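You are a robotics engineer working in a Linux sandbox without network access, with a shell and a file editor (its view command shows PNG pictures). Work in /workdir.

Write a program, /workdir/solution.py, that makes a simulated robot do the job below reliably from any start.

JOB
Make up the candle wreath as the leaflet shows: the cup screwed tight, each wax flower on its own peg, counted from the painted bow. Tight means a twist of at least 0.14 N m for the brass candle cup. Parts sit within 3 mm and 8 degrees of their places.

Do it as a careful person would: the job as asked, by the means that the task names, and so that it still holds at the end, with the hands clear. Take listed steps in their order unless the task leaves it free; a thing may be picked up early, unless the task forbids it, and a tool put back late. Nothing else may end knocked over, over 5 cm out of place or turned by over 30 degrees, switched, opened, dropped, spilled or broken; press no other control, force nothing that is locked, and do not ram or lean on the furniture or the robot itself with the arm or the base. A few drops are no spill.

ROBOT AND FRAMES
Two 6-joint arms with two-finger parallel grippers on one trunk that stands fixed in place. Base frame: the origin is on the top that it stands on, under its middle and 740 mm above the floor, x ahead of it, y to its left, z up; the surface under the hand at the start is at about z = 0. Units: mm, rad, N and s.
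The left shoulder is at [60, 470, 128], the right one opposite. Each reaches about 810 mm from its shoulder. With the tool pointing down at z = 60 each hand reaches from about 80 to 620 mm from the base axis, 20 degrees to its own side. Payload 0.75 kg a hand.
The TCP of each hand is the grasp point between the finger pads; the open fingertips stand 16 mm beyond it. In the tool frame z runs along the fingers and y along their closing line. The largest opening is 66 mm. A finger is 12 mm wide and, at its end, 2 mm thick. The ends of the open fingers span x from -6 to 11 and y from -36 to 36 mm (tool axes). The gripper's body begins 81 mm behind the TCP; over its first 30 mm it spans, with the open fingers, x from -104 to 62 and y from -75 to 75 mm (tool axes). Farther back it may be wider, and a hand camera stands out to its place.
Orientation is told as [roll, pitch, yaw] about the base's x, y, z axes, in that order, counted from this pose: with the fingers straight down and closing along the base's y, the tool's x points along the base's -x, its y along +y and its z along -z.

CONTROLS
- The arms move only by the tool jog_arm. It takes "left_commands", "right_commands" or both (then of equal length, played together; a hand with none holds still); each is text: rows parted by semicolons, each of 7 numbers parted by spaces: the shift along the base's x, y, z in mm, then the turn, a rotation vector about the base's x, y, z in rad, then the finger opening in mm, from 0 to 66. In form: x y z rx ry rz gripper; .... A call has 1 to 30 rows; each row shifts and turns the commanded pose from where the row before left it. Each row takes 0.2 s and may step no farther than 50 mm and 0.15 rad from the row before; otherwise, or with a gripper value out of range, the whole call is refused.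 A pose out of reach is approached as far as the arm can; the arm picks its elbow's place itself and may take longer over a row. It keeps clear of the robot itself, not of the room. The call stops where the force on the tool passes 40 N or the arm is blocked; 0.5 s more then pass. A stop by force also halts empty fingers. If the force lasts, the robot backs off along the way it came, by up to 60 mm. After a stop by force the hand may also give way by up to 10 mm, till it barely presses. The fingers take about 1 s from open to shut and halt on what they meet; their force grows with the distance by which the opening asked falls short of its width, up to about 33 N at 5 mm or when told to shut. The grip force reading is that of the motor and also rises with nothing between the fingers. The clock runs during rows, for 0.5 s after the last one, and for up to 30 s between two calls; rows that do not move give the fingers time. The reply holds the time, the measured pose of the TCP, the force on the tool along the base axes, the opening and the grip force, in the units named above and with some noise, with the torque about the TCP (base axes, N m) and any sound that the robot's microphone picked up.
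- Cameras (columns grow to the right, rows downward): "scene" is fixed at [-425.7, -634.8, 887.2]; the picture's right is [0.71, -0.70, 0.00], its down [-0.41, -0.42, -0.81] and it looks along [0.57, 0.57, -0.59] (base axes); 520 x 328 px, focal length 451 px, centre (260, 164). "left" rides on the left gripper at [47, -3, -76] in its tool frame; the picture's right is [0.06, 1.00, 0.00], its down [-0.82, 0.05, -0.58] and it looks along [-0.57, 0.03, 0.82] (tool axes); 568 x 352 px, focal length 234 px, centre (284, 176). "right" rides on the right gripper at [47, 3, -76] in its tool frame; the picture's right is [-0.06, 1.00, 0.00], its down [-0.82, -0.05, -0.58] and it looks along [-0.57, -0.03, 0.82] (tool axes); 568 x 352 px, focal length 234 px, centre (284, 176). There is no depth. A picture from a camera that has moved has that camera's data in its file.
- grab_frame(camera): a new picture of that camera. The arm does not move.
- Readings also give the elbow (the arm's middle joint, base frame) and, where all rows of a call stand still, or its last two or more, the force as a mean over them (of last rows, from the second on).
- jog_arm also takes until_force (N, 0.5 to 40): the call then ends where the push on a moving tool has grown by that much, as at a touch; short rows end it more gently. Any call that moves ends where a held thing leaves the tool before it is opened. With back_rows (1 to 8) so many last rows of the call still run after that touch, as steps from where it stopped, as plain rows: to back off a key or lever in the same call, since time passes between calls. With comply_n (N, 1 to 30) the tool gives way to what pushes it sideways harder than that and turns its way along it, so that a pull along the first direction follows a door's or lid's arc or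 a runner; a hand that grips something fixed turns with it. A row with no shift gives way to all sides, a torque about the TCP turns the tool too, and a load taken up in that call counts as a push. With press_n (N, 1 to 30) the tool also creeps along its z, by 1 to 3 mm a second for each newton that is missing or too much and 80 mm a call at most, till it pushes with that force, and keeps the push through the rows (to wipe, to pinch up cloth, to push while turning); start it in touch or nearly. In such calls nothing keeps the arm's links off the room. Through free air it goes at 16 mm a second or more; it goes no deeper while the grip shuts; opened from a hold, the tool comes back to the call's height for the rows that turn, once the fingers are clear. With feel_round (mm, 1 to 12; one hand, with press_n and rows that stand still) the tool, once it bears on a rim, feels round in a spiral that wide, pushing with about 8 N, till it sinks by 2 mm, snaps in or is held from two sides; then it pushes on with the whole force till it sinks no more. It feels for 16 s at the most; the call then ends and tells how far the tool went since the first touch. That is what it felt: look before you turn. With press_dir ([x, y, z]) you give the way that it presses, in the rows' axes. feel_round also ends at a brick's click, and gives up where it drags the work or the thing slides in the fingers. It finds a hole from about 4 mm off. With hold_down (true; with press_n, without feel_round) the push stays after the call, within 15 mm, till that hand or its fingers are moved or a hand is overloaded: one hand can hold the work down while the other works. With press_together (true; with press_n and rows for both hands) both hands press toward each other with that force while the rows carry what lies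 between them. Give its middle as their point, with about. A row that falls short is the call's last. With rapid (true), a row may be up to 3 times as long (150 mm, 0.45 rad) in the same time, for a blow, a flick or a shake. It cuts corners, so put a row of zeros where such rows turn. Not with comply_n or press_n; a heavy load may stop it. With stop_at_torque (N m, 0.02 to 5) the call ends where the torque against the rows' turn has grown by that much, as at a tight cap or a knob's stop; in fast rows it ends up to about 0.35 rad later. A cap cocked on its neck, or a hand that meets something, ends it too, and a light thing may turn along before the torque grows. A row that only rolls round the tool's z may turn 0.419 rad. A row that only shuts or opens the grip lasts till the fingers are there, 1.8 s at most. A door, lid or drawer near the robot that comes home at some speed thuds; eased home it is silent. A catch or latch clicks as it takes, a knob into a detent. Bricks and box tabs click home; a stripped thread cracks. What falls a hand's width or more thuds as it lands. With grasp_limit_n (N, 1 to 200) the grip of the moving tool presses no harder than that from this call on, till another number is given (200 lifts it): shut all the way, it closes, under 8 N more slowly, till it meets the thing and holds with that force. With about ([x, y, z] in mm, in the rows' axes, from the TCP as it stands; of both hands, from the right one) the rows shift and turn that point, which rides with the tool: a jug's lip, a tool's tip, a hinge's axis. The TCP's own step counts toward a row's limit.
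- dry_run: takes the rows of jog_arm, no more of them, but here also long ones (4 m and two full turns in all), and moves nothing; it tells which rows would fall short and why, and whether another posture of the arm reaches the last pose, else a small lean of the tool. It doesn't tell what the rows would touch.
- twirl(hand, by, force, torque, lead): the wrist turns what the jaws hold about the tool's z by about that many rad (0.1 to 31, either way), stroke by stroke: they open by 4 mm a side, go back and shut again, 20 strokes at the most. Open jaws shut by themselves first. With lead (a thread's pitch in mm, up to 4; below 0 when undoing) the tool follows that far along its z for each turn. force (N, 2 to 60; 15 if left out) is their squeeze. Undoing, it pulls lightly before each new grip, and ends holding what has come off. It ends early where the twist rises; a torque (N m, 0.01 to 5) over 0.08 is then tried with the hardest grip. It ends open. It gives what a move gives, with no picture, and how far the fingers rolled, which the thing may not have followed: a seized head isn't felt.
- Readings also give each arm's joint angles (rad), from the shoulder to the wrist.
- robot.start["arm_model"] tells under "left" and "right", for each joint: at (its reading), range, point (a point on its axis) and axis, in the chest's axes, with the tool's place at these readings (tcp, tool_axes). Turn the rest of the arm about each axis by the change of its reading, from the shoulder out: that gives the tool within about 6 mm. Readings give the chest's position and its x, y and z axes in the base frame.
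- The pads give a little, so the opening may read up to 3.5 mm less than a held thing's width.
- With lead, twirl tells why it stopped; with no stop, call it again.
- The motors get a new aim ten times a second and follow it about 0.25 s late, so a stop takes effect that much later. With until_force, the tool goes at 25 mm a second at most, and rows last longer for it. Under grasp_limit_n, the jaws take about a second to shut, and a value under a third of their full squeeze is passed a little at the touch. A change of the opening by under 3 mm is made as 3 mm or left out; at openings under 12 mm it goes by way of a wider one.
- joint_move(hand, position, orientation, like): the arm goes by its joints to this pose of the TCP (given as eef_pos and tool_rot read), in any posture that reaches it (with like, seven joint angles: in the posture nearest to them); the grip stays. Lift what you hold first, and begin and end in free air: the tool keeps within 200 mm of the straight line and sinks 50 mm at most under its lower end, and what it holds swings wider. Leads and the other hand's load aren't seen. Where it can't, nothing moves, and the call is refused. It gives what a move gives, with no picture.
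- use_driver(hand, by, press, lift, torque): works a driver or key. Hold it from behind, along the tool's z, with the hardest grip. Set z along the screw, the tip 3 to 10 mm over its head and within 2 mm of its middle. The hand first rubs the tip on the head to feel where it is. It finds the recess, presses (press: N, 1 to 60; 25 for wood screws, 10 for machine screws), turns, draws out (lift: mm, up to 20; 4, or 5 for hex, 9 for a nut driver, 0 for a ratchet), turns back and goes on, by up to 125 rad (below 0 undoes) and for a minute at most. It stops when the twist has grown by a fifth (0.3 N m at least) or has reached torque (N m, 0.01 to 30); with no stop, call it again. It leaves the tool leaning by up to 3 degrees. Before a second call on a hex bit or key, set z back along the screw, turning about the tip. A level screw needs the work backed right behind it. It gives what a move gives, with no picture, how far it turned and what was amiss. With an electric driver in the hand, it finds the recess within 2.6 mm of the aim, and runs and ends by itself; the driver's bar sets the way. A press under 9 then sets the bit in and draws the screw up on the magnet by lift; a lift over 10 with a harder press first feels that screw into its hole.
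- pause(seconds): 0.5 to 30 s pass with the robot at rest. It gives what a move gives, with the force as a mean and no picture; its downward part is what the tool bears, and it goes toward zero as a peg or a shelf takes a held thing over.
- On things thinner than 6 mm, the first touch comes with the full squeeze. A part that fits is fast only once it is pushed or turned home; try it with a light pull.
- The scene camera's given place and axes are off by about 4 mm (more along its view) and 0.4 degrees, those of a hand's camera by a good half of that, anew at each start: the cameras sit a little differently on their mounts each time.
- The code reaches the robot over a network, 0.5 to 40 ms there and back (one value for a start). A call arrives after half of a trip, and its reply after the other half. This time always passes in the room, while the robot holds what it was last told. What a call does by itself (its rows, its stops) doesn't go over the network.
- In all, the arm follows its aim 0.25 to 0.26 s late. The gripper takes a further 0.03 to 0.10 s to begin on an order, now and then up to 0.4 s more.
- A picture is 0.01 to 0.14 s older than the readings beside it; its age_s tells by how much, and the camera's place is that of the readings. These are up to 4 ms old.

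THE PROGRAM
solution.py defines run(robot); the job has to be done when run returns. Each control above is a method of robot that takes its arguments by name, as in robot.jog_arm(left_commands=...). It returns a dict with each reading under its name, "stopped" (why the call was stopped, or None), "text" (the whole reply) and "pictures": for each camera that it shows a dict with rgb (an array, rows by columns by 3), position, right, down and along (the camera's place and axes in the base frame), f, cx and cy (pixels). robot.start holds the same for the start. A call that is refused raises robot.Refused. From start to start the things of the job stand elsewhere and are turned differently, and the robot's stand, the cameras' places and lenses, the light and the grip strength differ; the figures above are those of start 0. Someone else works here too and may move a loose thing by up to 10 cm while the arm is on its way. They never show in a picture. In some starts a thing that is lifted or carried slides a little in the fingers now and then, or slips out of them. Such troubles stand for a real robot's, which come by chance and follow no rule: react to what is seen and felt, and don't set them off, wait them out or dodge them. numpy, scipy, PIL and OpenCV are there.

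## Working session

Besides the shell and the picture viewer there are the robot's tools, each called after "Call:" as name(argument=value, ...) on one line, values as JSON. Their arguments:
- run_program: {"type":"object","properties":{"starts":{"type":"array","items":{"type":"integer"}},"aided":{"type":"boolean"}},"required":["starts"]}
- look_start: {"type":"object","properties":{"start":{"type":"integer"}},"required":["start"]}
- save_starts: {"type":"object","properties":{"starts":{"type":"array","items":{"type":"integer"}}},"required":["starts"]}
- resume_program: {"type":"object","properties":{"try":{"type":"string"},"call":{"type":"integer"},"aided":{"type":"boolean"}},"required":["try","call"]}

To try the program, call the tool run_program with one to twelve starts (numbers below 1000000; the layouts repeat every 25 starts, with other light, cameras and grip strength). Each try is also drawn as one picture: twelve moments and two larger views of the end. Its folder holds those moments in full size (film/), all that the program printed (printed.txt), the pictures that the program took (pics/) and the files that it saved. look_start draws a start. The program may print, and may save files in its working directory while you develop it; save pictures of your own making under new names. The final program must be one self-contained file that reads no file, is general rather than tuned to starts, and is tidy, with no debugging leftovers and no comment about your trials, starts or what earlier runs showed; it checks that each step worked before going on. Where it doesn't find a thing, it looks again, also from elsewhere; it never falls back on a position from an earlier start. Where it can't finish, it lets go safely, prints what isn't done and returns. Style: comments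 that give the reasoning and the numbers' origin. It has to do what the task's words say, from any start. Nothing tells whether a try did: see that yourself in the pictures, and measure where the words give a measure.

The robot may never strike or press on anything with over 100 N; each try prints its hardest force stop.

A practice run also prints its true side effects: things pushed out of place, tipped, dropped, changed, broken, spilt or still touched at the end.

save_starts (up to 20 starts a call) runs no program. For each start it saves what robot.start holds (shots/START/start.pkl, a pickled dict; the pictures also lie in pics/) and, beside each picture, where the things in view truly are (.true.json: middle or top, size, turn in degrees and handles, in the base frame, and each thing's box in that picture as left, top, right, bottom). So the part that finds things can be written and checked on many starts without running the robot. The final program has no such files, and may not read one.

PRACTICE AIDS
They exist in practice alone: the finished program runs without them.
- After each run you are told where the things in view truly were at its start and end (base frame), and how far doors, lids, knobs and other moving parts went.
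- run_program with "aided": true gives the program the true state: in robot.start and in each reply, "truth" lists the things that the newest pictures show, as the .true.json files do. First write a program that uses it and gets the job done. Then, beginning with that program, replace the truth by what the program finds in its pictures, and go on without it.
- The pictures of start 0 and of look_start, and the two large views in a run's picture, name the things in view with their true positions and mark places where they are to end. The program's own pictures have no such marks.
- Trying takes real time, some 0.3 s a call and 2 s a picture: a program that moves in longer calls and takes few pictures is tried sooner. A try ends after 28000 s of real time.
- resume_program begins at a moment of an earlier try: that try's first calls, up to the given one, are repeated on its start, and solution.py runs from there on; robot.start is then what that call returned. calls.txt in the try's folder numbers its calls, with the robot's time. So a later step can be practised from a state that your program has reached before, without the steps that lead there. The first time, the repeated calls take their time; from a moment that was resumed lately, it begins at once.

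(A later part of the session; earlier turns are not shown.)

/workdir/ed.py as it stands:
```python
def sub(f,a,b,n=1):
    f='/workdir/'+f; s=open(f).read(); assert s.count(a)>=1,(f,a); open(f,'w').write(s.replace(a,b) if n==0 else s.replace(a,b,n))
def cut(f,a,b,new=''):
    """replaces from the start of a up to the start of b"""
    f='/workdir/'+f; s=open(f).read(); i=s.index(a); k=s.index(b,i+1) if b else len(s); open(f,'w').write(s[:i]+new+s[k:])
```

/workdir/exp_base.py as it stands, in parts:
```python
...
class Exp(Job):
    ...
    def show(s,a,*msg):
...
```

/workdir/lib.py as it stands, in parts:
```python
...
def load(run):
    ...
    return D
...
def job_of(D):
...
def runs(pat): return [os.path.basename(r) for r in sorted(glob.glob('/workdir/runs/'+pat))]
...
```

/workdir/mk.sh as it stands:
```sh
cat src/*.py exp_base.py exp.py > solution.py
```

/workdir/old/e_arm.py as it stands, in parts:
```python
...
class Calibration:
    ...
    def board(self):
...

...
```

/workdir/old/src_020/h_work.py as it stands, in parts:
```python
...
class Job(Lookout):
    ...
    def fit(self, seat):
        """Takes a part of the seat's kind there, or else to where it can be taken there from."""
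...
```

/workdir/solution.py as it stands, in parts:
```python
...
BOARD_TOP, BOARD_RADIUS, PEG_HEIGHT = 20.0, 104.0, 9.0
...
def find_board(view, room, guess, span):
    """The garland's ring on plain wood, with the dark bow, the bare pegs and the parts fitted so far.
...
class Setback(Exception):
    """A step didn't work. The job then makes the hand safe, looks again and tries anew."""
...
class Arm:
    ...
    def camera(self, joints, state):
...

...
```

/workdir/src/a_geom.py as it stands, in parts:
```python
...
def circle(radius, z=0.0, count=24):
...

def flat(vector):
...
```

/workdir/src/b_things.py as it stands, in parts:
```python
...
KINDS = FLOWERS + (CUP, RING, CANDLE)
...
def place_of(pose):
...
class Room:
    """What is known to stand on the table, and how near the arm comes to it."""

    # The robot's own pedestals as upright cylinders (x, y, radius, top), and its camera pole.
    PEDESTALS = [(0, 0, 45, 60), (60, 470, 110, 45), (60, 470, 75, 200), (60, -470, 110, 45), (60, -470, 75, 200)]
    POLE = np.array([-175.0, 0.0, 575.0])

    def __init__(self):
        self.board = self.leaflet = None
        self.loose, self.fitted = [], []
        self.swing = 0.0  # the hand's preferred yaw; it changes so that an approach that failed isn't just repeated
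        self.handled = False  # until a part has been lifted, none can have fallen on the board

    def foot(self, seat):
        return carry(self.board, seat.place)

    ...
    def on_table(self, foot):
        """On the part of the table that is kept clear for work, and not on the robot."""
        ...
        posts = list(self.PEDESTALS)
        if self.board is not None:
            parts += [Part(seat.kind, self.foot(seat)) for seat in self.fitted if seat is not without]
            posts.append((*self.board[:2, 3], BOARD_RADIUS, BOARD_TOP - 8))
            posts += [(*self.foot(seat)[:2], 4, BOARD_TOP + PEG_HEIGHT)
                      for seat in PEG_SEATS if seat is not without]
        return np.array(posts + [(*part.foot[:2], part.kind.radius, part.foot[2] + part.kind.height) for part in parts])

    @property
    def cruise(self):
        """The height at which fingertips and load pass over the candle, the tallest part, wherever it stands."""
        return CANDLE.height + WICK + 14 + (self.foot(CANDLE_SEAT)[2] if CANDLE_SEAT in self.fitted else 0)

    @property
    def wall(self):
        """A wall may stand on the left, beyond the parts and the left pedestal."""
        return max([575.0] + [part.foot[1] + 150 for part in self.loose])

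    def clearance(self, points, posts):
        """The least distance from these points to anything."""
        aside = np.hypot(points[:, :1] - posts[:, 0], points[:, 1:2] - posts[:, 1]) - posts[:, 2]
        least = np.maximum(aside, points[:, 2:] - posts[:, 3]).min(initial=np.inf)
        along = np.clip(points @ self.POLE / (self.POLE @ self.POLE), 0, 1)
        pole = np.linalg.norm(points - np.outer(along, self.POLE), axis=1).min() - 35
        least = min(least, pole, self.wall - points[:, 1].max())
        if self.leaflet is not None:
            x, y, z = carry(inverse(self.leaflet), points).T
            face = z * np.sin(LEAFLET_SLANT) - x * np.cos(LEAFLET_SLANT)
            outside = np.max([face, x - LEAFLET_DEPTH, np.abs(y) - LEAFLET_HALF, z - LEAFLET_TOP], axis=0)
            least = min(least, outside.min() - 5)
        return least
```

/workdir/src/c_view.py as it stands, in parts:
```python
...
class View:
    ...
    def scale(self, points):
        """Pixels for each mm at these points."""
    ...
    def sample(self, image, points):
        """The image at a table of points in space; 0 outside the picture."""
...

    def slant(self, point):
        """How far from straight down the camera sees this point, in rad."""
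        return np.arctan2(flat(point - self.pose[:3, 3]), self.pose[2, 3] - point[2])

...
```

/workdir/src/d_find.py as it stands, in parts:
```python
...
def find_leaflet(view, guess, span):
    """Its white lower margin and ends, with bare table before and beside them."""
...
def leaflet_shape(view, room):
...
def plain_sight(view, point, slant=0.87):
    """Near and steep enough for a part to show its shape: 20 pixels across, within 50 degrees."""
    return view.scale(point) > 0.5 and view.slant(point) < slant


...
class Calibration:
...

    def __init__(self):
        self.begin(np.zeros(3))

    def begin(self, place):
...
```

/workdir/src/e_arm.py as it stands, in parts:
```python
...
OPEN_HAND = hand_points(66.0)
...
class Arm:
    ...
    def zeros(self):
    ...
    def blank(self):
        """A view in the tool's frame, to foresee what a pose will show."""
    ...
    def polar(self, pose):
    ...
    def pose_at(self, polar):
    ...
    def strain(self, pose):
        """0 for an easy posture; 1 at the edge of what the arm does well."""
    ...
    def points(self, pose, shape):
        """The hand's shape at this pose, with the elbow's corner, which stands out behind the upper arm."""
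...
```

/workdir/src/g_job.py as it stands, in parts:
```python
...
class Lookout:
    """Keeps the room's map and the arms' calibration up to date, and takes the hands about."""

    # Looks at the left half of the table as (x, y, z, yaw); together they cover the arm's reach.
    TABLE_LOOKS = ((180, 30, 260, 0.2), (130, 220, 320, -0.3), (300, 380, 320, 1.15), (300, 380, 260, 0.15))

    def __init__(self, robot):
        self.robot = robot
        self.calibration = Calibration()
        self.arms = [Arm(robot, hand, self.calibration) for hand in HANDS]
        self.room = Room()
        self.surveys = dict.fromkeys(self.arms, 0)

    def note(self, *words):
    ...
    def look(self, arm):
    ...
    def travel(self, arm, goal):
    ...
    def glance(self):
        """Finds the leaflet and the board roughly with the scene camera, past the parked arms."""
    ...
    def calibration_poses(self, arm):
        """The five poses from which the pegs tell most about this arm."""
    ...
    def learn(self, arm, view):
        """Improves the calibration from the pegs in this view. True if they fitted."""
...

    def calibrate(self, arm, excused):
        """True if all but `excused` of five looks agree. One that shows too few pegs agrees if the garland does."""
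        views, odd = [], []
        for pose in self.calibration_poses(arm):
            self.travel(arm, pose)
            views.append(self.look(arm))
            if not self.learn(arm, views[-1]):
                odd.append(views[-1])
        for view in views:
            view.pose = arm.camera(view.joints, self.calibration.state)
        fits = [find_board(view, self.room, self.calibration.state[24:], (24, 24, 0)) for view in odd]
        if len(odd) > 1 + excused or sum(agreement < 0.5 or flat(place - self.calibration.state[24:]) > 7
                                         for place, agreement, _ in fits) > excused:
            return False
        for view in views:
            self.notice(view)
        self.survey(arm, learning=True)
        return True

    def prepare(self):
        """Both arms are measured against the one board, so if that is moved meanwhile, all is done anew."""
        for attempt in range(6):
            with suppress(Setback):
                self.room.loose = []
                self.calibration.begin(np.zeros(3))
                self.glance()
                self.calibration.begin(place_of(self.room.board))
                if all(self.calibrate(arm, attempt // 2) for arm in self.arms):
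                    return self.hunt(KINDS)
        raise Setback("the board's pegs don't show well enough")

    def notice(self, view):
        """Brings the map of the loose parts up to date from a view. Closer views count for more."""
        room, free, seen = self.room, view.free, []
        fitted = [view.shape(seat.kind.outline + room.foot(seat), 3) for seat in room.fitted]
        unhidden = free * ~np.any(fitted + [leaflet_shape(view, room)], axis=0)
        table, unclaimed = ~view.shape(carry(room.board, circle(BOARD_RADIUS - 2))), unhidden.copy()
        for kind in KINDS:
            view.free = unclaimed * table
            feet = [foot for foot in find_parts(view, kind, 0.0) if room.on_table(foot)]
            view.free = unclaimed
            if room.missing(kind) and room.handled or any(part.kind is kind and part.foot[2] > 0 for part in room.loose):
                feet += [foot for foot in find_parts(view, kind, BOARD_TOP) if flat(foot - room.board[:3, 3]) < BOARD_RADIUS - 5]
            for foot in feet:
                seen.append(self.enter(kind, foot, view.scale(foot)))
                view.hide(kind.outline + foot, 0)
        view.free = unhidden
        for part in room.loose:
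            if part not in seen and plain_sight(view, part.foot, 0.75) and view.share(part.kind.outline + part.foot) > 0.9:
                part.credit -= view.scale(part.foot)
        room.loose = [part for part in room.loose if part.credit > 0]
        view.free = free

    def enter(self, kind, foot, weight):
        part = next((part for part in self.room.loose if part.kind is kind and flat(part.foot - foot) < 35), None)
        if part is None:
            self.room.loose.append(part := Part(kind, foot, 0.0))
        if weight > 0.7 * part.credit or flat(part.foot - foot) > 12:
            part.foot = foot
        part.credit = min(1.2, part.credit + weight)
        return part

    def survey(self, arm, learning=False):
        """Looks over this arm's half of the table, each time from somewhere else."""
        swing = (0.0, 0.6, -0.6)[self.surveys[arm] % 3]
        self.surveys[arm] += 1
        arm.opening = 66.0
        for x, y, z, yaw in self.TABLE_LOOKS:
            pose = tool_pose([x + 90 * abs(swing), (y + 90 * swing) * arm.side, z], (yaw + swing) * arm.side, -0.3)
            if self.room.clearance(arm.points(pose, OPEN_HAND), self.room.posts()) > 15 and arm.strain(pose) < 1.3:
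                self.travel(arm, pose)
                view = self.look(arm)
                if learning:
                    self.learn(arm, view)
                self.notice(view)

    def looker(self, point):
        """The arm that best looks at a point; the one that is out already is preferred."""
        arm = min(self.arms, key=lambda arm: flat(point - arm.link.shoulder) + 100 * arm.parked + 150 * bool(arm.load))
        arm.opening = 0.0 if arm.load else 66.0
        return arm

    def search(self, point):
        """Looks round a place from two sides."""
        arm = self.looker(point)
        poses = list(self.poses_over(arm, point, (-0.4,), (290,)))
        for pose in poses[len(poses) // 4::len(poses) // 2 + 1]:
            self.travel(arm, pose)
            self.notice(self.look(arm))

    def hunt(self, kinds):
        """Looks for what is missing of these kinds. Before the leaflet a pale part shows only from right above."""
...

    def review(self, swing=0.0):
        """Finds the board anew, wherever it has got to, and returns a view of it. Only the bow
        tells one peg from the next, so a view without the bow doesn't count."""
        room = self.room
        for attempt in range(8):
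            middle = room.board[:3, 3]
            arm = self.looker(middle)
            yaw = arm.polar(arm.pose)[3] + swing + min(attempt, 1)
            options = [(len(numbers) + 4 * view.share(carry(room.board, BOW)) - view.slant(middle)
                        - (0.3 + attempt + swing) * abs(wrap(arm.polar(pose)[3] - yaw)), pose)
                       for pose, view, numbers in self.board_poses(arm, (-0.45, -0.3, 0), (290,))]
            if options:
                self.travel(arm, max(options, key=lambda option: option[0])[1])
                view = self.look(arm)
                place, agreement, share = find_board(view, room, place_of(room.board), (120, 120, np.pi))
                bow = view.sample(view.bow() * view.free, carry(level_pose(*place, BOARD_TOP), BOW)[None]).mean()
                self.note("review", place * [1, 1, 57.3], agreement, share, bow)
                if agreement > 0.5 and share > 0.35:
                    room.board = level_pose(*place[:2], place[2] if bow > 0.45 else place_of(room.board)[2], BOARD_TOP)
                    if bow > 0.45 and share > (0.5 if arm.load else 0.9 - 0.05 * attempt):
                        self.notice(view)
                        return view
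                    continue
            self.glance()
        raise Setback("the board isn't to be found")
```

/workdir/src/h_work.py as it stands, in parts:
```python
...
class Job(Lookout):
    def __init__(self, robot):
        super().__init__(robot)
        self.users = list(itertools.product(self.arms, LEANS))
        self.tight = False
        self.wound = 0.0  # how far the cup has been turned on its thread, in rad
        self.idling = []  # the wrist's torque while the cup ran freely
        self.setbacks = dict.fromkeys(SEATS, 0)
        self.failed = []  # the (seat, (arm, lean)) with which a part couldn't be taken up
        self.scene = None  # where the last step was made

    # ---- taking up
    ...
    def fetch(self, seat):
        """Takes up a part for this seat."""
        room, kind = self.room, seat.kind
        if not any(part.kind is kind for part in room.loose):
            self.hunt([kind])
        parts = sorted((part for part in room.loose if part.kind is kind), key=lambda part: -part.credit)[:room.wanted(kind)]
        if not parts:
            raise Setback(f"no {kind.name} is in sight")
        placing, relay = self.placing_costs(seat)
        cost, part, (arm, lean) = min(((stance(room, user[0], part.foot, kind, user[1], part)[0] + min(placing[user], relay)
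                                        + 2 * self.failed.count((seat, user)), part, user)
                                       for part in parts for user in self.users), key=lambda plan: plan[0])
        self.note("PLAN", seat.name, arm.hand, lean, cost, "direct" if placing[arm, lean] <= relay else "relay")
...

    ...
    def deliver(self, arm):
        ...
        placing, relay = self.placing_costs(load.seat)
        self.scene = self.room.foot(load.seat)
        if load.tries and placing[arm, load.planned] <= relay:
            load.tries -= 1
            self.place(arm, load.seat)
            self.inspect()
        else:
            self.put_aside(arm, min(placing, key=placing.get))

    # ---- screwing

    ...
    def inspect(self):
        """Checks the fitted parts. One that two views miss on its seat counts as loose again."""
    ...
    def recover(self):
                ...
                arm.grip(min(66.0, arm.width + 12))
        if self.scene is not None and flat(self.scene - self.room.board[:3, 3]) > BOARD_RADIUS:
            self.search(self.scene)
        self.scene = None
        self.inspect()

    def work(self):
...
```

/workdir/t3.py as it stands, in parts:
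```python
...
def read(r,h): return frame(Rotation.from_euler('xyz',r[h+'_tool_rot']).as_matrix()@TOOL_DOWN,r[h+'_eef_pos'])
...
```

```bash
cd /workdir; mkdir -p old/s5; cp src/* old/s5/; python3 - <<'E'
from ed import *
# room: extent, wall, clutter
sub('src/b_things.py','''        self.handled = False  # until a part has been lifted, none can have fallen on the board
''','''        self.handled = False  # until a part has been lifted, none can have fallen on the board
        self.left, self.right = 575.0, -440.0  # the table is taken to be free between these y: out to the pedestals at least
''')
cut('src/b_things.py','''    @property
    def wall(self):''','''    def clearance(self''','''    def widen(self, foot):
        """Where a part lies there is room for a hand; beyond, a wall or tall things may stand."""
        self.left, self.right = max(self.left, foot[1] + 150), min(self.right, foot[1] - 130)

''')
sub('src/b_things.py','''        least = min(least, pole, self.wall - points[:, 1].max())
''','''        sides = np.minimum(self.left - points[:, 1], np.maximum(points[:, 1] - self.right, points[:, 2] - self.CLUTTER))
        least = min(least, pole, sides.min())
''')
sub('src/b_things.py','''    POLE = np.array([-175.0, 0.0, 575.0])
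''','''    POLE = np.array([-175.0, 0.0, 575.0])
    CLUTTER = 225.0  # the height of other things on the right of the table
''')
# lookout
cut('src/g_job.py','''    # Looks at the left half''','''    def __init__''','''    SPOTS = np.array([(x, y, 0.0) for x in range(0, 620, 40) for y in range(-400, 680, 40)])  # all that the arms reach

''')
sub('src/g_job.py','''        self.surveys = dict.fromkeys(self.arms, 0)
''','''        self.lookouts = []  # the (arm's hand, number of the pose) from which the table has been searched
''')
sub('src/g_job.py','''        for view in views:
            self.notice(view)
        self.survey(arm, learning=True)
        return True
''','''        # The scene camera's slanting sight places the leaflet only to some 20 mm.
        fits = [find_leaflet(view, place_of(self.room.leaflet), (48, 48, 0.1)) for view in views]
        self.room.leaflet, _ = max(fits + [(self.room.leaflet, 0.55)], key=lambda fit: fit[1])
        self.views += views
        return True
''')
sub('src/g_job.py','''                self.room.loose = []
                self.calibration.begin(np.zeros(3))''','''                self.views = []
                self.calibration.begin(np.zeros(3))''')
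sub('src/g_job.py','''                    return self.hunt(KINDS)
''','''                    return self.search(self.views)
''')
sub('src/g_job.py','''        part.credit = min(1.2, part.credit + weight)
''','''        part.credit = min(1.2, part.credit + weight)
        self.room.widen(foot)
''')
cut('src/g_job.py','''    def survey(self''','''    def looker''','')
cut('src/g_job.py','''    def search(self, point):''','''    def review''','''    def shown(self, view):
        """Which spots of the table a view shows well enough to find any part there."""
        plain = view.free * ~leaflet_shape(view, self.room) if view.pose[0, 3] > 300 else view.free
        parts = self.SPOTS[:, None] + np.r_[circle(25, 0, 4), circle(20, 50, 4)]
        return plain_sight(view, self.SPOTS, 0.7) & (view.sample(plain, parts).min(1) > 0.9)

    def table_poses(self, arm):
        """Safe poses high over the table, each with the spots that it would show."""
        view, posts = arm.blank(), self.room.posts()
        for heading, radius, z, yaw in itertools.product(
                np.arange(-1.5, 1.0, 0.35) * arm.side, (230, 330, 430), (250, 310), np.linspace(-2.4, 2.4, 7)):
            pose = arm.pose_at([heading, radius, z, yaw, -0.3])
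            if arm.strain(pose) < 0.9 and self.room.clearance(arm.points(pose, OPEN_HAND), posts) > 25:
                view.pose = pose @ arm.mount
                yield arm, pose, self.shown(view)

    def search(self, views=(), near=None):
        """Looks over the table till no part is missing, each time from where most of it is still unseen.
        A place where something has just happened is looked at first, and from two sides."""
        unseen = np.ones(len(self.SPOTS))
        if near is not None:
            unseen += 50 * (np.linalg.norm(self.SPOTS - near, axis=1) < 110)
        for view in views:
            self.notice(view)
            unseen[self.shown(view)] *= 0.15
        options = [option for arm in self.arms if not arm.load for option in self.table_poses(arm)]
        for count in range(16):
            if not any(map(self.room.missing, KINDS)) and (near is None or count > 1):
                break
            arm, pose, shown = options.pop(np.argmax([unseen @ shown / (1 + arm.parked) for arm, _, shown in options]))
            arm.opening = 66.0
            self.travel(arm, pose)
            self.notice(self.look(arm))
            self.note("search", arm.hand, arm.polar(pose), unseen @ shown)
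            unseen[shown] *= 0.15

''')
sub('src/d_find.py','''    return view.scale(point) > 0.5 and view.slant(point) < slant''','''    return (view.scale(point) > 0.5) & (view.slant(point) < slant)''')
sub('src/c_view.py','''        """How far from straight down the camera sees this point, in rad."""
        return np.arctan2(flat(point - self.pose[:3, 3]), self.pose[2, 3] - point[2])''','''        """How far from straight down the camera sees these points, in rad."""
        x, y, z = (self.pose[:3, 3] - points).T
        return np.arctan2(np.hypot(x, y), z)''')
sub('src/c_view.py','def slant(self, point):','def slant(self, points):')
E
cat > t43.py <<'E'
from lib import *
for run in runs('027*'):
    D=load(run); j=job_of(D); L=D['log']; j.room.board=L[15]['board']; j.room.leaflet=L[15]['leaflet']
    t=time.time(); O=[o for a in j.arms for o in j.table_poses(a)]; t=time.time()-t
    ok=np.array([j.room.on_table(s) and j.room.clearance(s[None],j.room.posts())>0 for s in j.SPOTS])
    cov=np.any([o[2] for o in O],0); un=np.ones(len(j.SPOTS)); 
    for a in j.arms: a.parked=a.hand=='left'
    seq=[]
    for k in range(12):
        a,p,s=O.pop(np.argmax([un@s/(1+a.parked) for a,_,s in O])); un[s]*=.15
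        for b in j.arms: b.parked=b is not a
        seq.append(f'{a.hand[0]}{np.mean(un[ok]<1):.2f}')
    print(run,len(O),f'{t:.1f}s','uncovered',j.SPOTS[ok&~cov][:,:2].astype(int).tolist()[:20],seq)
E
python3 t43.py
```

```text
027_start11 337 0.3s uncovered [] ['r0.26', 'r0.38', 'r0.46', 'l0.66', 'l0.78', 'l0.84', 'l0.84', 'l0.86', 'l0.88', 'r0.93', 'r0.96', 'r0.97']
027_start12 327 0.3s uncovered [] ['r0.24', 'r0.36', 'r0.47', 'l0.68', 'l0.76', 'l0.84', 'l0.89', 'l0.91', 'l0.92', 'r0.94', 'r0.96', 'r0.97']
027_start13 327 0.3s uncovered [] ['r0.22', 'r0.37', 'r0.47', 'l0.67', 'l0.79', 'l0.85', 'l0.91', 'l0.91', 'l0.92', 'r0.94', 'r0.98', 'r0.98']
027_start18 307 0.3s uncovered [] ['r0.21', 'r0.36', 'r0.46', 'l0.67', 'l0.79', 'l0.85', 'l0.87', 'l0.90', 'l0.91', 'r0.94', 'r0.97', 'r0.97']
027_start8 315 0.3s uncovered [[560, -80], [600, -80]] ['r0.24', 'r0.37', 'r0.47', 'l0.67', 'l0.75', 'l0.82', 'l0.83', 'l0.87', 'l0.88', 'r0.93', 'r0.96', 'r0.97']
```

```bash
cd /workdir; python3 - <<'E'
from ed import *
sub('src/g_job.py','''        self.lookouts = []  # the (arm's hand, number of the pose) from which the table has been searched
''','')
sub('src/g_job.py','''view.free * ~leaflet_shape(view, self.room) if view.pose[0, 3] > 300 else view.free''','''view.free * ~leaflet_shape(view, self.room)''')
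cut('src/g_job.py','''    def calibrate(self, arm, excused):''','''    def notice(self''','''    def calibrate(self, arm, excused):
        """Takes five views of the board and returns them. All but `excused` have to agree;
        one that shows too few pegs agrees if the garland does."""
        views, odd = [], []
        for pose in self.calibration_poses(arm):
            self.travel(arm, pose)
            views.append(self.look(arm))
            if not self.learn(arm, views[-1]):
                odd.append(views[-1])
        for view in views:
            view.pose = arm.camera(view.joints, self.calibration.state)
        fits = [find_board(view, self.room, self.calibration.state[24:], (24, 24, 0)) for view in odd]
        if len(odd) > 1 + excused or sum(agreement < 0.5 or flat(place - self.calibration.state[24:]) > 7
                                         for place, agreement, _ in fits) > excused:
            raise Setback("the views of the board don't agree")
        return views

    def prepare(self):
        """Both arms are measured against the one board, so if that is moved meanwhile, all is done anew."""
        for attempt in range(6):
            with suppress(Setback):
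                self.calibration.begin(np.zeros(3))
                self.glance()
                self.calibration.begin(place_of(self.room.board))
                views = [view for arm in self.arms for view in self.calibrate(arm, attempt // 2)]
                # The scene camera's slanting sight places the leaflet only to some 20 mm.
                fits = [find_leaflet(view, place_of(self.room.leaflet), (48, 48, 0.1)) for view in views]
                self.room.leaflet, _ = max(fits + [(self.room.leaflet, 0.55)], key=lambda fit: fit[1])
                return self.search(views)
        raise Setback("the board's pegs don't show well enough")

''')
sub('src/g_job.py','''        room.loose = [part for part in room.loose if part.credit > 0]
''','''        # A fitted flower is taken for a loose one when the board has been moved unseen.
        room.loose = [part for part in room.loose if part.credit > 0
                      and (part.foot[2] > 0) == (flat(part.foot - room.board[:3, 3]) < BOARD_RADIUS)]
''')
sub('src/h_work.py','''            self.hunt([kind])
''','''            self.search()
''')
sub('src/h_work.py','''        if self.scene is not None and flat(self.scene - self.room.board[:3, 3]) > BOARD_RADIUS:
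            self.search(self.scene)
        self.scene = None
        self.inspect()
''','''        self.inspect()
        if not any(arm.load for arm in self.arms):
            self.search(near=self.scene)
        self.scene = None
''')
sub('src/h_work.py','''        self.scene = self.room.foot(load.seat)
''','''        self.scene = None
''')
sub('src/h_work.py','''        self.scene = None  # where the last step was made''','''        self.scene = None  # where a part was last reached for, or lost''')
E
grep -n "scene" src/h_work.py; sh mk.sh; python3 -c "import ast;ast.parse(open('solution.py').read())"
```

```text
14:        self.scene = None  # where a part was last reached for, or lost
91:        self.scene = part.foot
193:        self.scene = None
299:                arm.load, self.scene = None, arm.pose[:3, 3] * [1, 1, 0]
304:            self.search(near=self.scene)
305:        self.scene = None
```

Call:
run_program(starts=[8,14,15,16,17,19], aided=true)

```text
start 8: the program ran to its end; ended at 1097 s after 846 calls; force stops 0; side effects: none; picture: runs/028_start8/film.png
truly, at the start (base frame, mm): wreath board middle [310.0, 110.0, 15.0], turned -90.0 degrees; wreath rose middle [377.0, 488.0, 20.0], turned 87.0 degrees; wreath succulent middle [277.0, -57.0, 15.0], turned -109.0 degrees; wreath peony middle [456.0, -141.0, 16.0], turned 179.0 degrees; wreath daisy middle [215.0, 303.0, 10.0], turned 32.0 degrees; wreath succulent middle [68.0, 122.0, 15.0], turned 127.0 degrees; wreath rose middle [180.0, -256.0, 20.0], turned 87.0 degrees; wreath blossom middle [340.0, 283.0, 12.0], turned -129.0 degrees; wreath succulent middle [187.0, -195.0, 15.0], turned -106.0 degrees; wreath peony middle [165.0, -2.0, 16.0], turned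 89.0 degrees; pillar candle middle [451.0, 67.0, 39.0], turned 83.0 degrees; china drip ring middle [461.0, 458.0, 6.0], turned 83.0 degrees; brass candle cup middle [365.0, -80.0, 13.0], turned 99.0 degrees; candle wreath leaflet middle [593.0, 135.0, 133.0], turned -90.0 degrees; tall upright middle [415.0, -487.0, 107.0], turned -90.0 degrees; short upright middle [365.0, -487.0, 65.0], turned -90.0 degrees
truly, at the end (base frame, mm): wreath board middle [310.0, 109.0, 15.0], turned -90.0 degrees; wreath rose middle [249.0, 62.0, 40.0], turned 18.0 degrees; wreath succulent middle [288.0, 183.0, 35.0], turned -19.0 degrees; wreath peony middle [249.0, 157.0, 36.0], turned -110.0 degrees; wreath daisy middle [373.0, 65.0, 30.0], turned 95.0 degrees; wreath succulent middle [387.0, 109.0, 35.0], turned 135.0 degrees; wreath rose middle [373.0, 153.0, 40.0], turned 144.0 degrees; wreath blossom middle [335.0, 182.0, 32.0], turned -142.0 degrees; wreath succulent middle [287.0, 35.0, 35.0], turned 163.0 degrees; wreath peony middle [335.0, 36.0, 36.0], turned 109.0 degrees; pillar candle middle [310.0, 109.0, 73.0], turned 73.0 degrees; china drip ring middle [310.0, 109.0, 52.0], turned 29.0 degrees; tall upright middle [415.0, -487.0, 107.0], turned -90.0 degrees; short upright middle [365.0, -487.0, 65.0], turned -90.0 degrees; short upright middle [365.0, -543.0, 65.0], turned -90.0 degrees; header sign middle [240.0, -500.0, 31.0], turned -90.0 degrees
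succulent on peg 2: the succulent isn't between the fingers
VERDICT off 1.1 z 0.5 tilt 0 []
The wreath is made up.

start 14: the program ran to its end; ended at 1022 s after 785 calls; force stops 0; side effects: none; picture: runs/028_start14/film.png
truly, at the start (base frame, mm): wreath board middle [268.0, 113.0, 15.0], turned 11.0 degrees; wreath rose middle [228.0, 424.0, 20.0], turned -167.0 degrees; wreath succulent middle [486.0, 35.0, 15.0], turned -168.0 degrees; wreath peony middle [180.0, -97.0, 16.0], turned -153.0 degrees; wreath daisy middle [405.0, 536.0, 10.0], turned 94.0 degrees; wreath succulent middle [571.0, 423.0, 15.0], turned -52.0 degrees; wreath rose middle [477.0, 142.0, 20.0], turned -16.0 degrees; wreath blossom middle [224.0, 346.0, 12.0], turned 60.0 degrees; wreath succulent middle [384.0, -99.0, 15.0], turned 73.0 degrees; wreath peony middle [477.0, 261.0, 16.0], turned -88.0 degrees; pillar candle middle [318.0, -148.0, 39.0], turned -104.0 degrees; china drip ring middle [409.0, 390.0, 6.0], turned -63.0 degrees; brass candle cup middle [475.0, -162.0, 13.0], turned -88.0 degrees; candle wreath leaflet middle [638.0, 153.0, 133.0], turned -93.0 degrees; tall upright middle [465.0, -437.0, 107.0], turned -90.0 degrees; short upright middle [415.0, -437.0, 65.0], turned -90.0 degrees
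truly, at the end (base frame, mm): wreath board middle [268.0, 113.0, 15.0], turned 11.0 degrees; wreath rose middle [326.0, 62.0, 40.0], turned 151.0 degrees; wreath succulent middle [252.0, 188.0, 35.0], turned -161.0 degrees; wreath peony middle [334.0, 152.0, 36.0], turned 25.0 degrees; wreath daisy middle [299.0, 183.0, 30.0], turned 33.0 degrees; wreath succulent middle [344.0, 106.0, 35.0], turned 123.0 degrees; wreath rose middle [211.0, 165.0, 40.0], turned -156.0 degrees; wreath blossom middle [192.0, 123.0, 32.0], turned 28.0 degrees; wreath succulent middle [200.0, 77.0, 35.0], turned 15.0 degrees; wreath peony middle [233.0, 44.0, 36.0], turned -129.0 degrees; pillar candle middle [268.0, 113.0, 73.0], turned -45.0 degrees; china drip ring middle [268.0, 113.0, 52.0], turned -111.0 degrees; tall upright middle [465.0, -437.0, 107.0], turned -90.0 degrees; short upright middle [415.0, -437.0, 65.0], turned -90.0 degrees; header sign middle [290.0, -450.0, 31.0], turned -90.0 degrees; tall upright middle [465.0, -493.0, 107.0], turned -90.0 degrees
VERDICT off 1.5 z 0.5 tilt 0 []
The wreath is made up.

start 15: the program ran to its end; ended at 1757 s after 1314 calls; force stops 0; side effects: none; picture: runs/028_start15/film.png
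truly, at the start (base frame, mm): wreath board middle [387.0, 48.0, 15.0], turned -84.0 degrees; wreath rose middle [431.0, 233.0, 20.0], turned -90.0 degrees; wreath succulent middle [405.0, -144.0, 15.0], turned -3.0 degrees; wreath peony middle [121.0, -183.0, 16.0], turned -14.0 degrees; wreath daisy middle [567.0, 285.0, 10.0], turned -57.0 degrees; wreath succulent middle [257.0, 267.0, 15.0], turned -117.0 degrees; wreath rose middle [228.0, -16.0, 20.0], turned 81.0 degrees; wreath blossom middle [167.0, 202.0, 12.0], turned -172.0 degrees; wreath succulent middle [105.0, -52.0, 15.0], turned -18.0 degrees; wreath peony middle [391.0, 394.0, 16.0], turned -103.0 degrees; pillar candle middle [281.0, -336.0, 39.0], turned 96.0 degrees; china drip ring middle [205.0, 64.0, 6.0], turned -20.0 degrees; brass candle cup middle [474.0, -121.0, 13.0], turned -147.0 degrees; candle wreath leaflet middle [655.0, 6.0, 133.0], turned -90.0 degrees
truly, at the end (base frame, mm): wreath board middle [385.0, 44.0, 15.0], turned -85.0 degrees; wreath rose middle [328.0, -8.0, 40.0], turned -120.0 degrees; wreath succulent middle [380.0, -28.0, 44.0], turned -18.0 degrees; wreath peony middle [417.0, -26.0, 36.0], turned 101.0 degrees; wreath daisy middle [451.0, 5.0, 30.0], turned -24.0 degrees; wreath succulent middle [462.0, 51.0, 35.0], turned 28.0 degrees; wreath rose middle [444.0, 94.0, 40.0], turned 108.0 degrees; wreath blossom middle [404.0, 119.0, 32.0], turned -150.0 degrees; wreath succulent middle [358.0, 116.0, 35.0], turned 34.0 degrees; wreath peony middle [321.0, 86.0, 36.0], turned -146.0 degrees; pillar candle middle [131.0, 83.0, 39.0], turned 57.0 degrees; china drip ring middle [372.0, -48.0, 49.0], turned 170.0 degrees; brass candle cup middle [385.0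, 44.0, 33.0], turned 74.0 degrees; tall upright middle [465.0, -587.0, 107.0], turned -90.0 degrees; header sign middle [290.0, -600.0, 31.0], turned -90.0 degrees; sign rest middle [290.0, -600.0, 8.0], turned -90.0 degrees
candle in the cup: the candle didn't go down onto its seat
candle in the cup: the candle didn't go down onto its seat
candle in the cup: not on its seat: succulent on peg 2
succulent on peg 2: the succulent isn't where it was
succulent on peg 2: the succulent didn't go down onto its seat
succulent on peg 2: not on its seat: drip ring on the cup, succulent on peg 2
succulent on peg 2: no hand can take the succulent to its seat
succulent on peg 2: no hand can take the succulent to its seat
succulent on peg 2: no hand can take the succulent to its seat
succulent on peg 2: no hand can take the succulent to its seat
succulent on peg 2: no hand can take the succulent to its seat
VERDICT off 257.0 z 34.5 tilt 90 ['succulent on peg 2', 'drip ring on the cup', 'candle in the cup']
Not done: succulent on peg 2; drip ring on the cup; candle in the cup

start 16: the program ran to its end; ended at 899 s after 710 calls; force stops 0; side effects: none; picture: runs/028_start16/film.png
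truly, at the start (base frame, mm): wreath board middle [310.0, 10.0, 15.0], turned -90.0 degrees; wreath rose middle [145.0, 109.0, 20.0], turned 52.0 degrees; wreath succulent middle [281.0, -274.0, 15.0], turned -156.0 degrees; wreath peony middle [239.0, -196.0, 16.0], turned -81.0 degrees; wreath daisy middle [307.0, 375.0, 10.0], turned -173.0 degrees; wreath succulent middle [467.0, 155.0, 15.0], turned 11.0 degrees; wreath rose middle [425.0, -173.0, 20.0], turned 6.0 degrees; wreath blossom middle [137.0, -43.0, 12.0], turned -39.0 degrees; wreath succulent middle [74.0, -47.0, 15.0], turned -176.0 degrees; wreath peony middle [322.0, 187.0, 16.0], turned -115.0 degrees; pillar candle middle [354.0, -281.0, 39.0], turned 161.0 degrees; china drip ring middle [188.0, 359.0, 6.0], turned 66.0 degrees; brass candle cup middle [9.0, -165.0, 13.0], turned 65.0 degrees; candle wreath leaflet middle [607.0, 73.0, 133.0], turned -92.0 degrees; tall upright middle [415.0, -587.0, 107.0], turned -90.0 degrees; short upright middle [365.0, -587.0, 65.0], turned -90.0 degrees
truly, at the end (base frame, mm): wreath board middle [310.0, 9.0, 15.0], turned -90.0 degrees; wreath rose middle [373.0, 54.0, 40.0], turned 24.0 degrees; wreath succulent middle [288.0, -64.0, 35.0], turned -178.0 degrees; wreath peony middle [335.0, -64.0, 36.0], turned -82.0 degrees; wreath daisy middle [373.0, -36.0, 30.0], turned -56.0 degrees; wreath succulent middle [387.0, 9.0, 35.0], turned -7.0 degrees; wreath rose middle [249.0, -38.0, 40.0], turned 33.0 degrees; wreath blossom middle [335.0, 83.0, 32.0], turned -57.0 degrees; wreath succulent middle [289.0, 84.0, 35.0], turned -107.0 degrees; wreath peony middle [250.0, 57.0, 36.0], turned -133.0 degrees; pillar candle middle [310.0,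 9.0, 73.0], turned -169.0 degrees; china drip ring middle [310.0, 8.0, 52.0], turned 137.0 degrees; brass candle cup middle [310.0, 9.0, 33.0], turned -162.0 degrees; short upright middle [365.0, -587.0, 65.0], turned -90.0 degrees; tall upright middle [415.0, -643.0, 107.0], turned -90.0 degrees; header sign middle [240.0, -600.0, 31.0], turned -90.0 degrees
VERDICT off 1.4 z 0.5 tilt 0 []
The wreath is made up.

start 17: the program ran to its end; ended at 1003 s after 709 calls; force stops 0; side effects: none; picture: runs/028_start17/film.png
truly, at the start (base frame, mm): wreath board middle [335.0, 9.0, 15.0], turned -88.0 degrees; wreath rose middle [56.0, 93.0, 20.0], turned -170.0 degrees; wreath succulent middle [137.0, -36.0, 15.0], turned -154.0 degrees; wreath peony middle [134.0, -176.0, 16.0], turned 1.0 degrees; wreath daisy middle [323.0, 162.0, 10.0], turned -174.0 degrees; wreath succulent middle [499.0, 352.0, 15.0], turned -137.0 degrees; wreath rose middle [401.0, -355.0, 20.0], turned -152.0 degrees; wreath blossom middle [413.0, 220.0, 12.0], turned -153.0 degrees; wreath succulent middle [291.0, -286.0, 15.0], turned -174.0 degrees; wreath peony middle [199.0, 264.0, 16.0], turned 180.0 degrees; pillar candle middle [573.0, -276.0, 39.0], turned 46.0 degrees; brass candle cup middle [284.0, -146.0, 13.0], turned 166.0 degrees; candle wreath leaflet middle [603.0, -3.0, 133.0], turned -86.0 degrees; tall upright middle [415.0, -587.0, 107.0], turned -90.0 degrees; short upright middle [365.0, -587.0, 65.0], turned -90.0 degrees; header sign middle [240.0, -600.0, 31.0], turned -90.0 degrees
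truly, at the end (base frame, mm): wreath board middle [336.0, 8.0, 15.0], turned -88.0 degrees; wreath rose middle [397.0, 55.0, 40.0], turned -129.0 degrees; wreath succulent middle [311.0, 82.0, 35.0], turned 162.0 degrees; wreath peony middle [364.0, -63.0, 36.0], turned -22.0 degrees; wreath daisy middle [400.0, -34.0, 30.0], turned -26.0 degrees; wreath succulent middle [413.0, 12.0, 35.0], turned 36.0 degrees; wreath rose middle [277.0, -41.0, 40.0], turned -107.0 degrees; wreath blossom middle [358.0, 82.0, 32.0], turned -170.0 degrees; wreath succulent middle [317.0, -66.0, 35.0], turned 137.0 degrees; wreath peony middle [274.0, 53.0, 36.0], turned 172.0 degrees; pillar candle middle [336.0, 8.0, 73.0], turned 92.0 degrees; china drip ring middle [337.0, 9.0, 52.0], turned -122.0 degrees; brass candle cup middle [336.0, 8.0, 33.0], turned -35.0 degrees; tall upright middle [415.0, -587.0, 107.0], turned -90.0 degrees; short upright middle [365.0, -587.0, 65.0], turned -90.0 degrees; tall upright middle [415.0, -643.0, 107.0], turned -90.0 degrees
succulent on peg 2: the succulent isn't where it was
VERDICT off 1.4 z 0.5 tilt 0 []
The wreath is made up.

start 19: the program ran to its end; ended at 402 s after 180 calls; force stops 0; side effects: none; picture: runs/028_start19/film.png
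truly, at the start (base frame, mm): wreath board middle [281.0, 37.0, 15.0], turned 5.0 degrees; wreath rose middle [122.0, 108.0, 20.0], turned 41.0 degrees; wreath succulent middle [319.0, -409.0, 15.0], turned 119.0 degrees; wreath peony middle [109.0, -229.0, 16.0], turned -59.0 degrees; wreath daisy middle [270.0, 319.0, 10.0], turned 115.0 degrees; wreath succulent middle [103.0, 282.0, 15.0], turned -157.0 degrees; wreath rose middle [313.0, -231.0, 20.0], turned -85.0 degrees; wreath blossom middle [457.0, 165.0, 12.0], turned 40.0 degrees; wreath succulent middle [231.0, -242.0, 15.0], turned -42.0 degrees; wreath peony middle [342.0, 196.0, 16.0], turned -177.0 degrees; pillar candle middle [311.0, -143.0, 39.0], turned -74.0 degrees; china drip ring middle [472.0, 326.0, 6.0], turned 85.0 degrees; brass candle cup middle [236.0, -405.0, 13.0], turned 6.0 degrees; candle wreath leaflet middle [609.0, -11.0, 133.0], turned -90.0 degrees; tall upright middle [415.0, -587.0, 107.0], turned -90.0 degrees; short upright middle [365.0, -587.0, 65.0], turned -90.0 degrees
truly, at the end (base frame, mm): wreath board middle [281.0, 37.0, 15.0], turned 5.0 degrees; wreath rose middle [122.0, 108.0, 20.0], turned 41.0 degrees; wreath succulent middle [319.0, -409.0, 15.0], turned 119.0 degrees; wreath peony middle [109.0, -229.0, 16.0], turned -59.0 degrees; wreath daisy middle [270.0, 319.0, 10.0], turned 115.0 degrees; wreath succulent middle [103.0, 282.0, 15.0], turned -157.0 degrees; wreath rose middle [313.0, -231.0, 20.0], turned -85.0 degrees; wreath blossom middle [457.0, 165.0, 12.0], turned 40.0 degrees; wreath succulent middle [231.0, -242.0, 15.0], turned -42.0 degrees; wreath peony middle [342.0, 196.0, 16.0], turned -177.0 degrees; pillar candle middle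 [311.0, -143.0, 39.0], turned -74.0 degrees; china drip ring middle [472.0, 326.0, 6.0], turned 85.0 degrees; brass candle cup middle [250.0, -460.0, 13.0], turned 13.0 degrees; tall upright middle [415.0, -587.0, 107.0], turned -90.0 degrees; short upright middle [365.0, -587.0, 65.0], turned -90.0 degrees; tall upright middle [415.0, -643.0, 107.0], turned -90.0 degrees
cup on the stud: the cup isn't where it was
cup on the stud: the cup isn't where it was
cup on the stud: the cup isn't where it was
cup on the stud: the cup isn't where it was
cup on the stud: the cup isn't where it was
cup on the stud: the cup isn't where it was
cup on the stud: the cup isn't where it was
cup on the stud: the cup isn't where it was
VERDICT off 498.0 z 46.0 tilt 0 ['cup on the stud', 'rose on peg 1', 'succulent on peg 2']
Not done: cup on the stud; rose on peg 1; succulent on peg 2; peony on peg 3; daisy on peg 4; succulent on peg 5; rose on peg 6; blossom on peg 7; succulent on peg 8; peony on peg 9; drip ring on the cup; candle in the cup; the cup's tightening
```

```bash
cd /workdir; grep -v "^      j" runs/028_start19/log.txt | sed -n 12,60p | cut -c1-170
```

```text
  30   69.1 v11 search right [  1.5 230.  310.   -1.6  -0.3] 68.00
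  33   78.1 v12 search right [  0.8 430.  310.    2.4  -0.3] 49.88
  37   87.2 v13 search left [ -0.1 230.  310.   -0.8  -0.3] 81.02
  37   87.2 v13 map [('peony', array([338., 200.]), 1.2), ('rose', array([121., 112.]), 1.2), ('blossom', array([451., 168.]), 1.2), ('rose', array([ 312., -228.]), 1.2),
  37   87.2 v13 PLAN cup on the stud right 0.00 1.01 direct
  41   93.7 v14 above 0.16 [0. 0. 0.] -0.78 0.27
  41   93.7 v14 SETBACK the cup isn't where it was
  43   96.7 v15 review [277.71  41.23 -84.19] 0.83 1.00 0.86
  45  101.3 v16 search right [  1.15 430.   310.    -1.6   -0.3 ] 1180.00
  48  109.8 v17 search right [  0.8 430.  310.    2.4  -0.3] 335.85
  48  109.8 v17 PLAN cup on the stud right 0.00 3.07 direct
  50  116.2 v18 above 0.16 [0. 0. 0.] -0.75 0.28
  50  116.2 v18 SETBACK the cup isn't where it was
  52  118.9 v19 review [277.71  42.23 -84.91] 0.83 1.00 0.87
  54  123.5 v20 search right [  1.15 430.   310.    -1.6   -0.3 ] 1180.00
  57  131.8 v21 search right [  0.8 430.  310.    2.4  -0.3] 335.85
  57  131.8 v21 PLAN cup on the stud right 0.15 3.83 relay
  59  135.1 v22 above 0.22 [0. 0. 0.] -0.75 0.26
  59  135.1 v22 SETBACK the cup isn't where it was
  61  138.5 v23 review [277.96  40.48 -84.01] 0.81 1.00 0.87
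  64  148.7 v24 search right [  1.15 430.   310.    -1.6   -0.3 ] 1180.00
  67  157.0 v25 search right [  0.8 430.  310.    2.4  -0.3] 328.35
  67  157.0 v25 PLAN cup on the stud right -0.15 4.27 relay
  69  163.9 v26 above 0.18 [0. 0. 0.] -0.74 0.18
  69  163.9 v26 SETBACK the cup isn't where it was
  71  167.8 v27 review [277.71  40.48 -83.66] 0.81 1.00 0.87
  73  172.8 v28 search right [  1.15 330.   310.    -0.8   -0.3 ] 1175.00
  75  177.1 v29 search right [  0.8 330.  310.    0.8  -0.3] 295.30
  75  177.1 v29 PLAN cup on the stud right -0.30 4.57 relay
  77  180.2 v30 above 0.72 [-1.65 -2.82  0.  ] 1.20 1.46
  79  181.5 v31 above 0.72 [0. 0. 0.] -0.27 0.20
  79  181.5 v31 SETBACK the cup isn't where it was
  81  185.0 v32 review [277.46  41.98 -84.55] 0.83 1.00 0.82
  83  189.0 v33 search right [  0.8 230.  310.    0.8  -0.3] 724.00
  85  193.2 v34 search right [  0.45 230.   310.     2.4   -0.3 ] 131.45
  87  196.6 v35 search right [  1.15 430.   310.     1.6   -0.3 ] 54.75
  91  205.4 v36 search left [ -0.45 230.   310.     0.8   -0.3 ] 82.60
  93  209.2 v37 search left [ -0.1 230.  310.   -0.8  -0.3] 51.55
  95  213.8 v38 search left [ -0.8 430.  310.   -2.4  -0.3] 40.06
  98  222.8 v39 search left [ -1.5 330.  310.    1.6  -0.3] 24.35
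 100  227.1 v40 search left [ -0.1 430.  250.    0.8  -0.3] 20.92
 104  233.3 v41 search right [  0.8 330.  310.    0.8  -0.3] 22.34
 106  239.3 v42 search right [  0.8 330.  310.   -2.4  -0.3] 14.32
 108  242.1 v43 search right [  0.45 430.   310.    -1.6   -0.3 ] 7.44
 112  250.5 v44 search left [ -0.45 230.   310.     1.6   -0.3 ] 11.10
 114  252.8 v45 search left [ -0.45 330.   310.     0.8   -0.3 ] 9.00
 116  255.7 v46 search left [ -1.5 330.  310.    0.8  -0.3] 5.04
 118  261.2 v47 search left [ -0.1 330.  310.   -0.8  -0.3] 4.46
 120  263.5 v48 search left [ -0.1 330.  310.   -1.6  -0.3] 2.68
```

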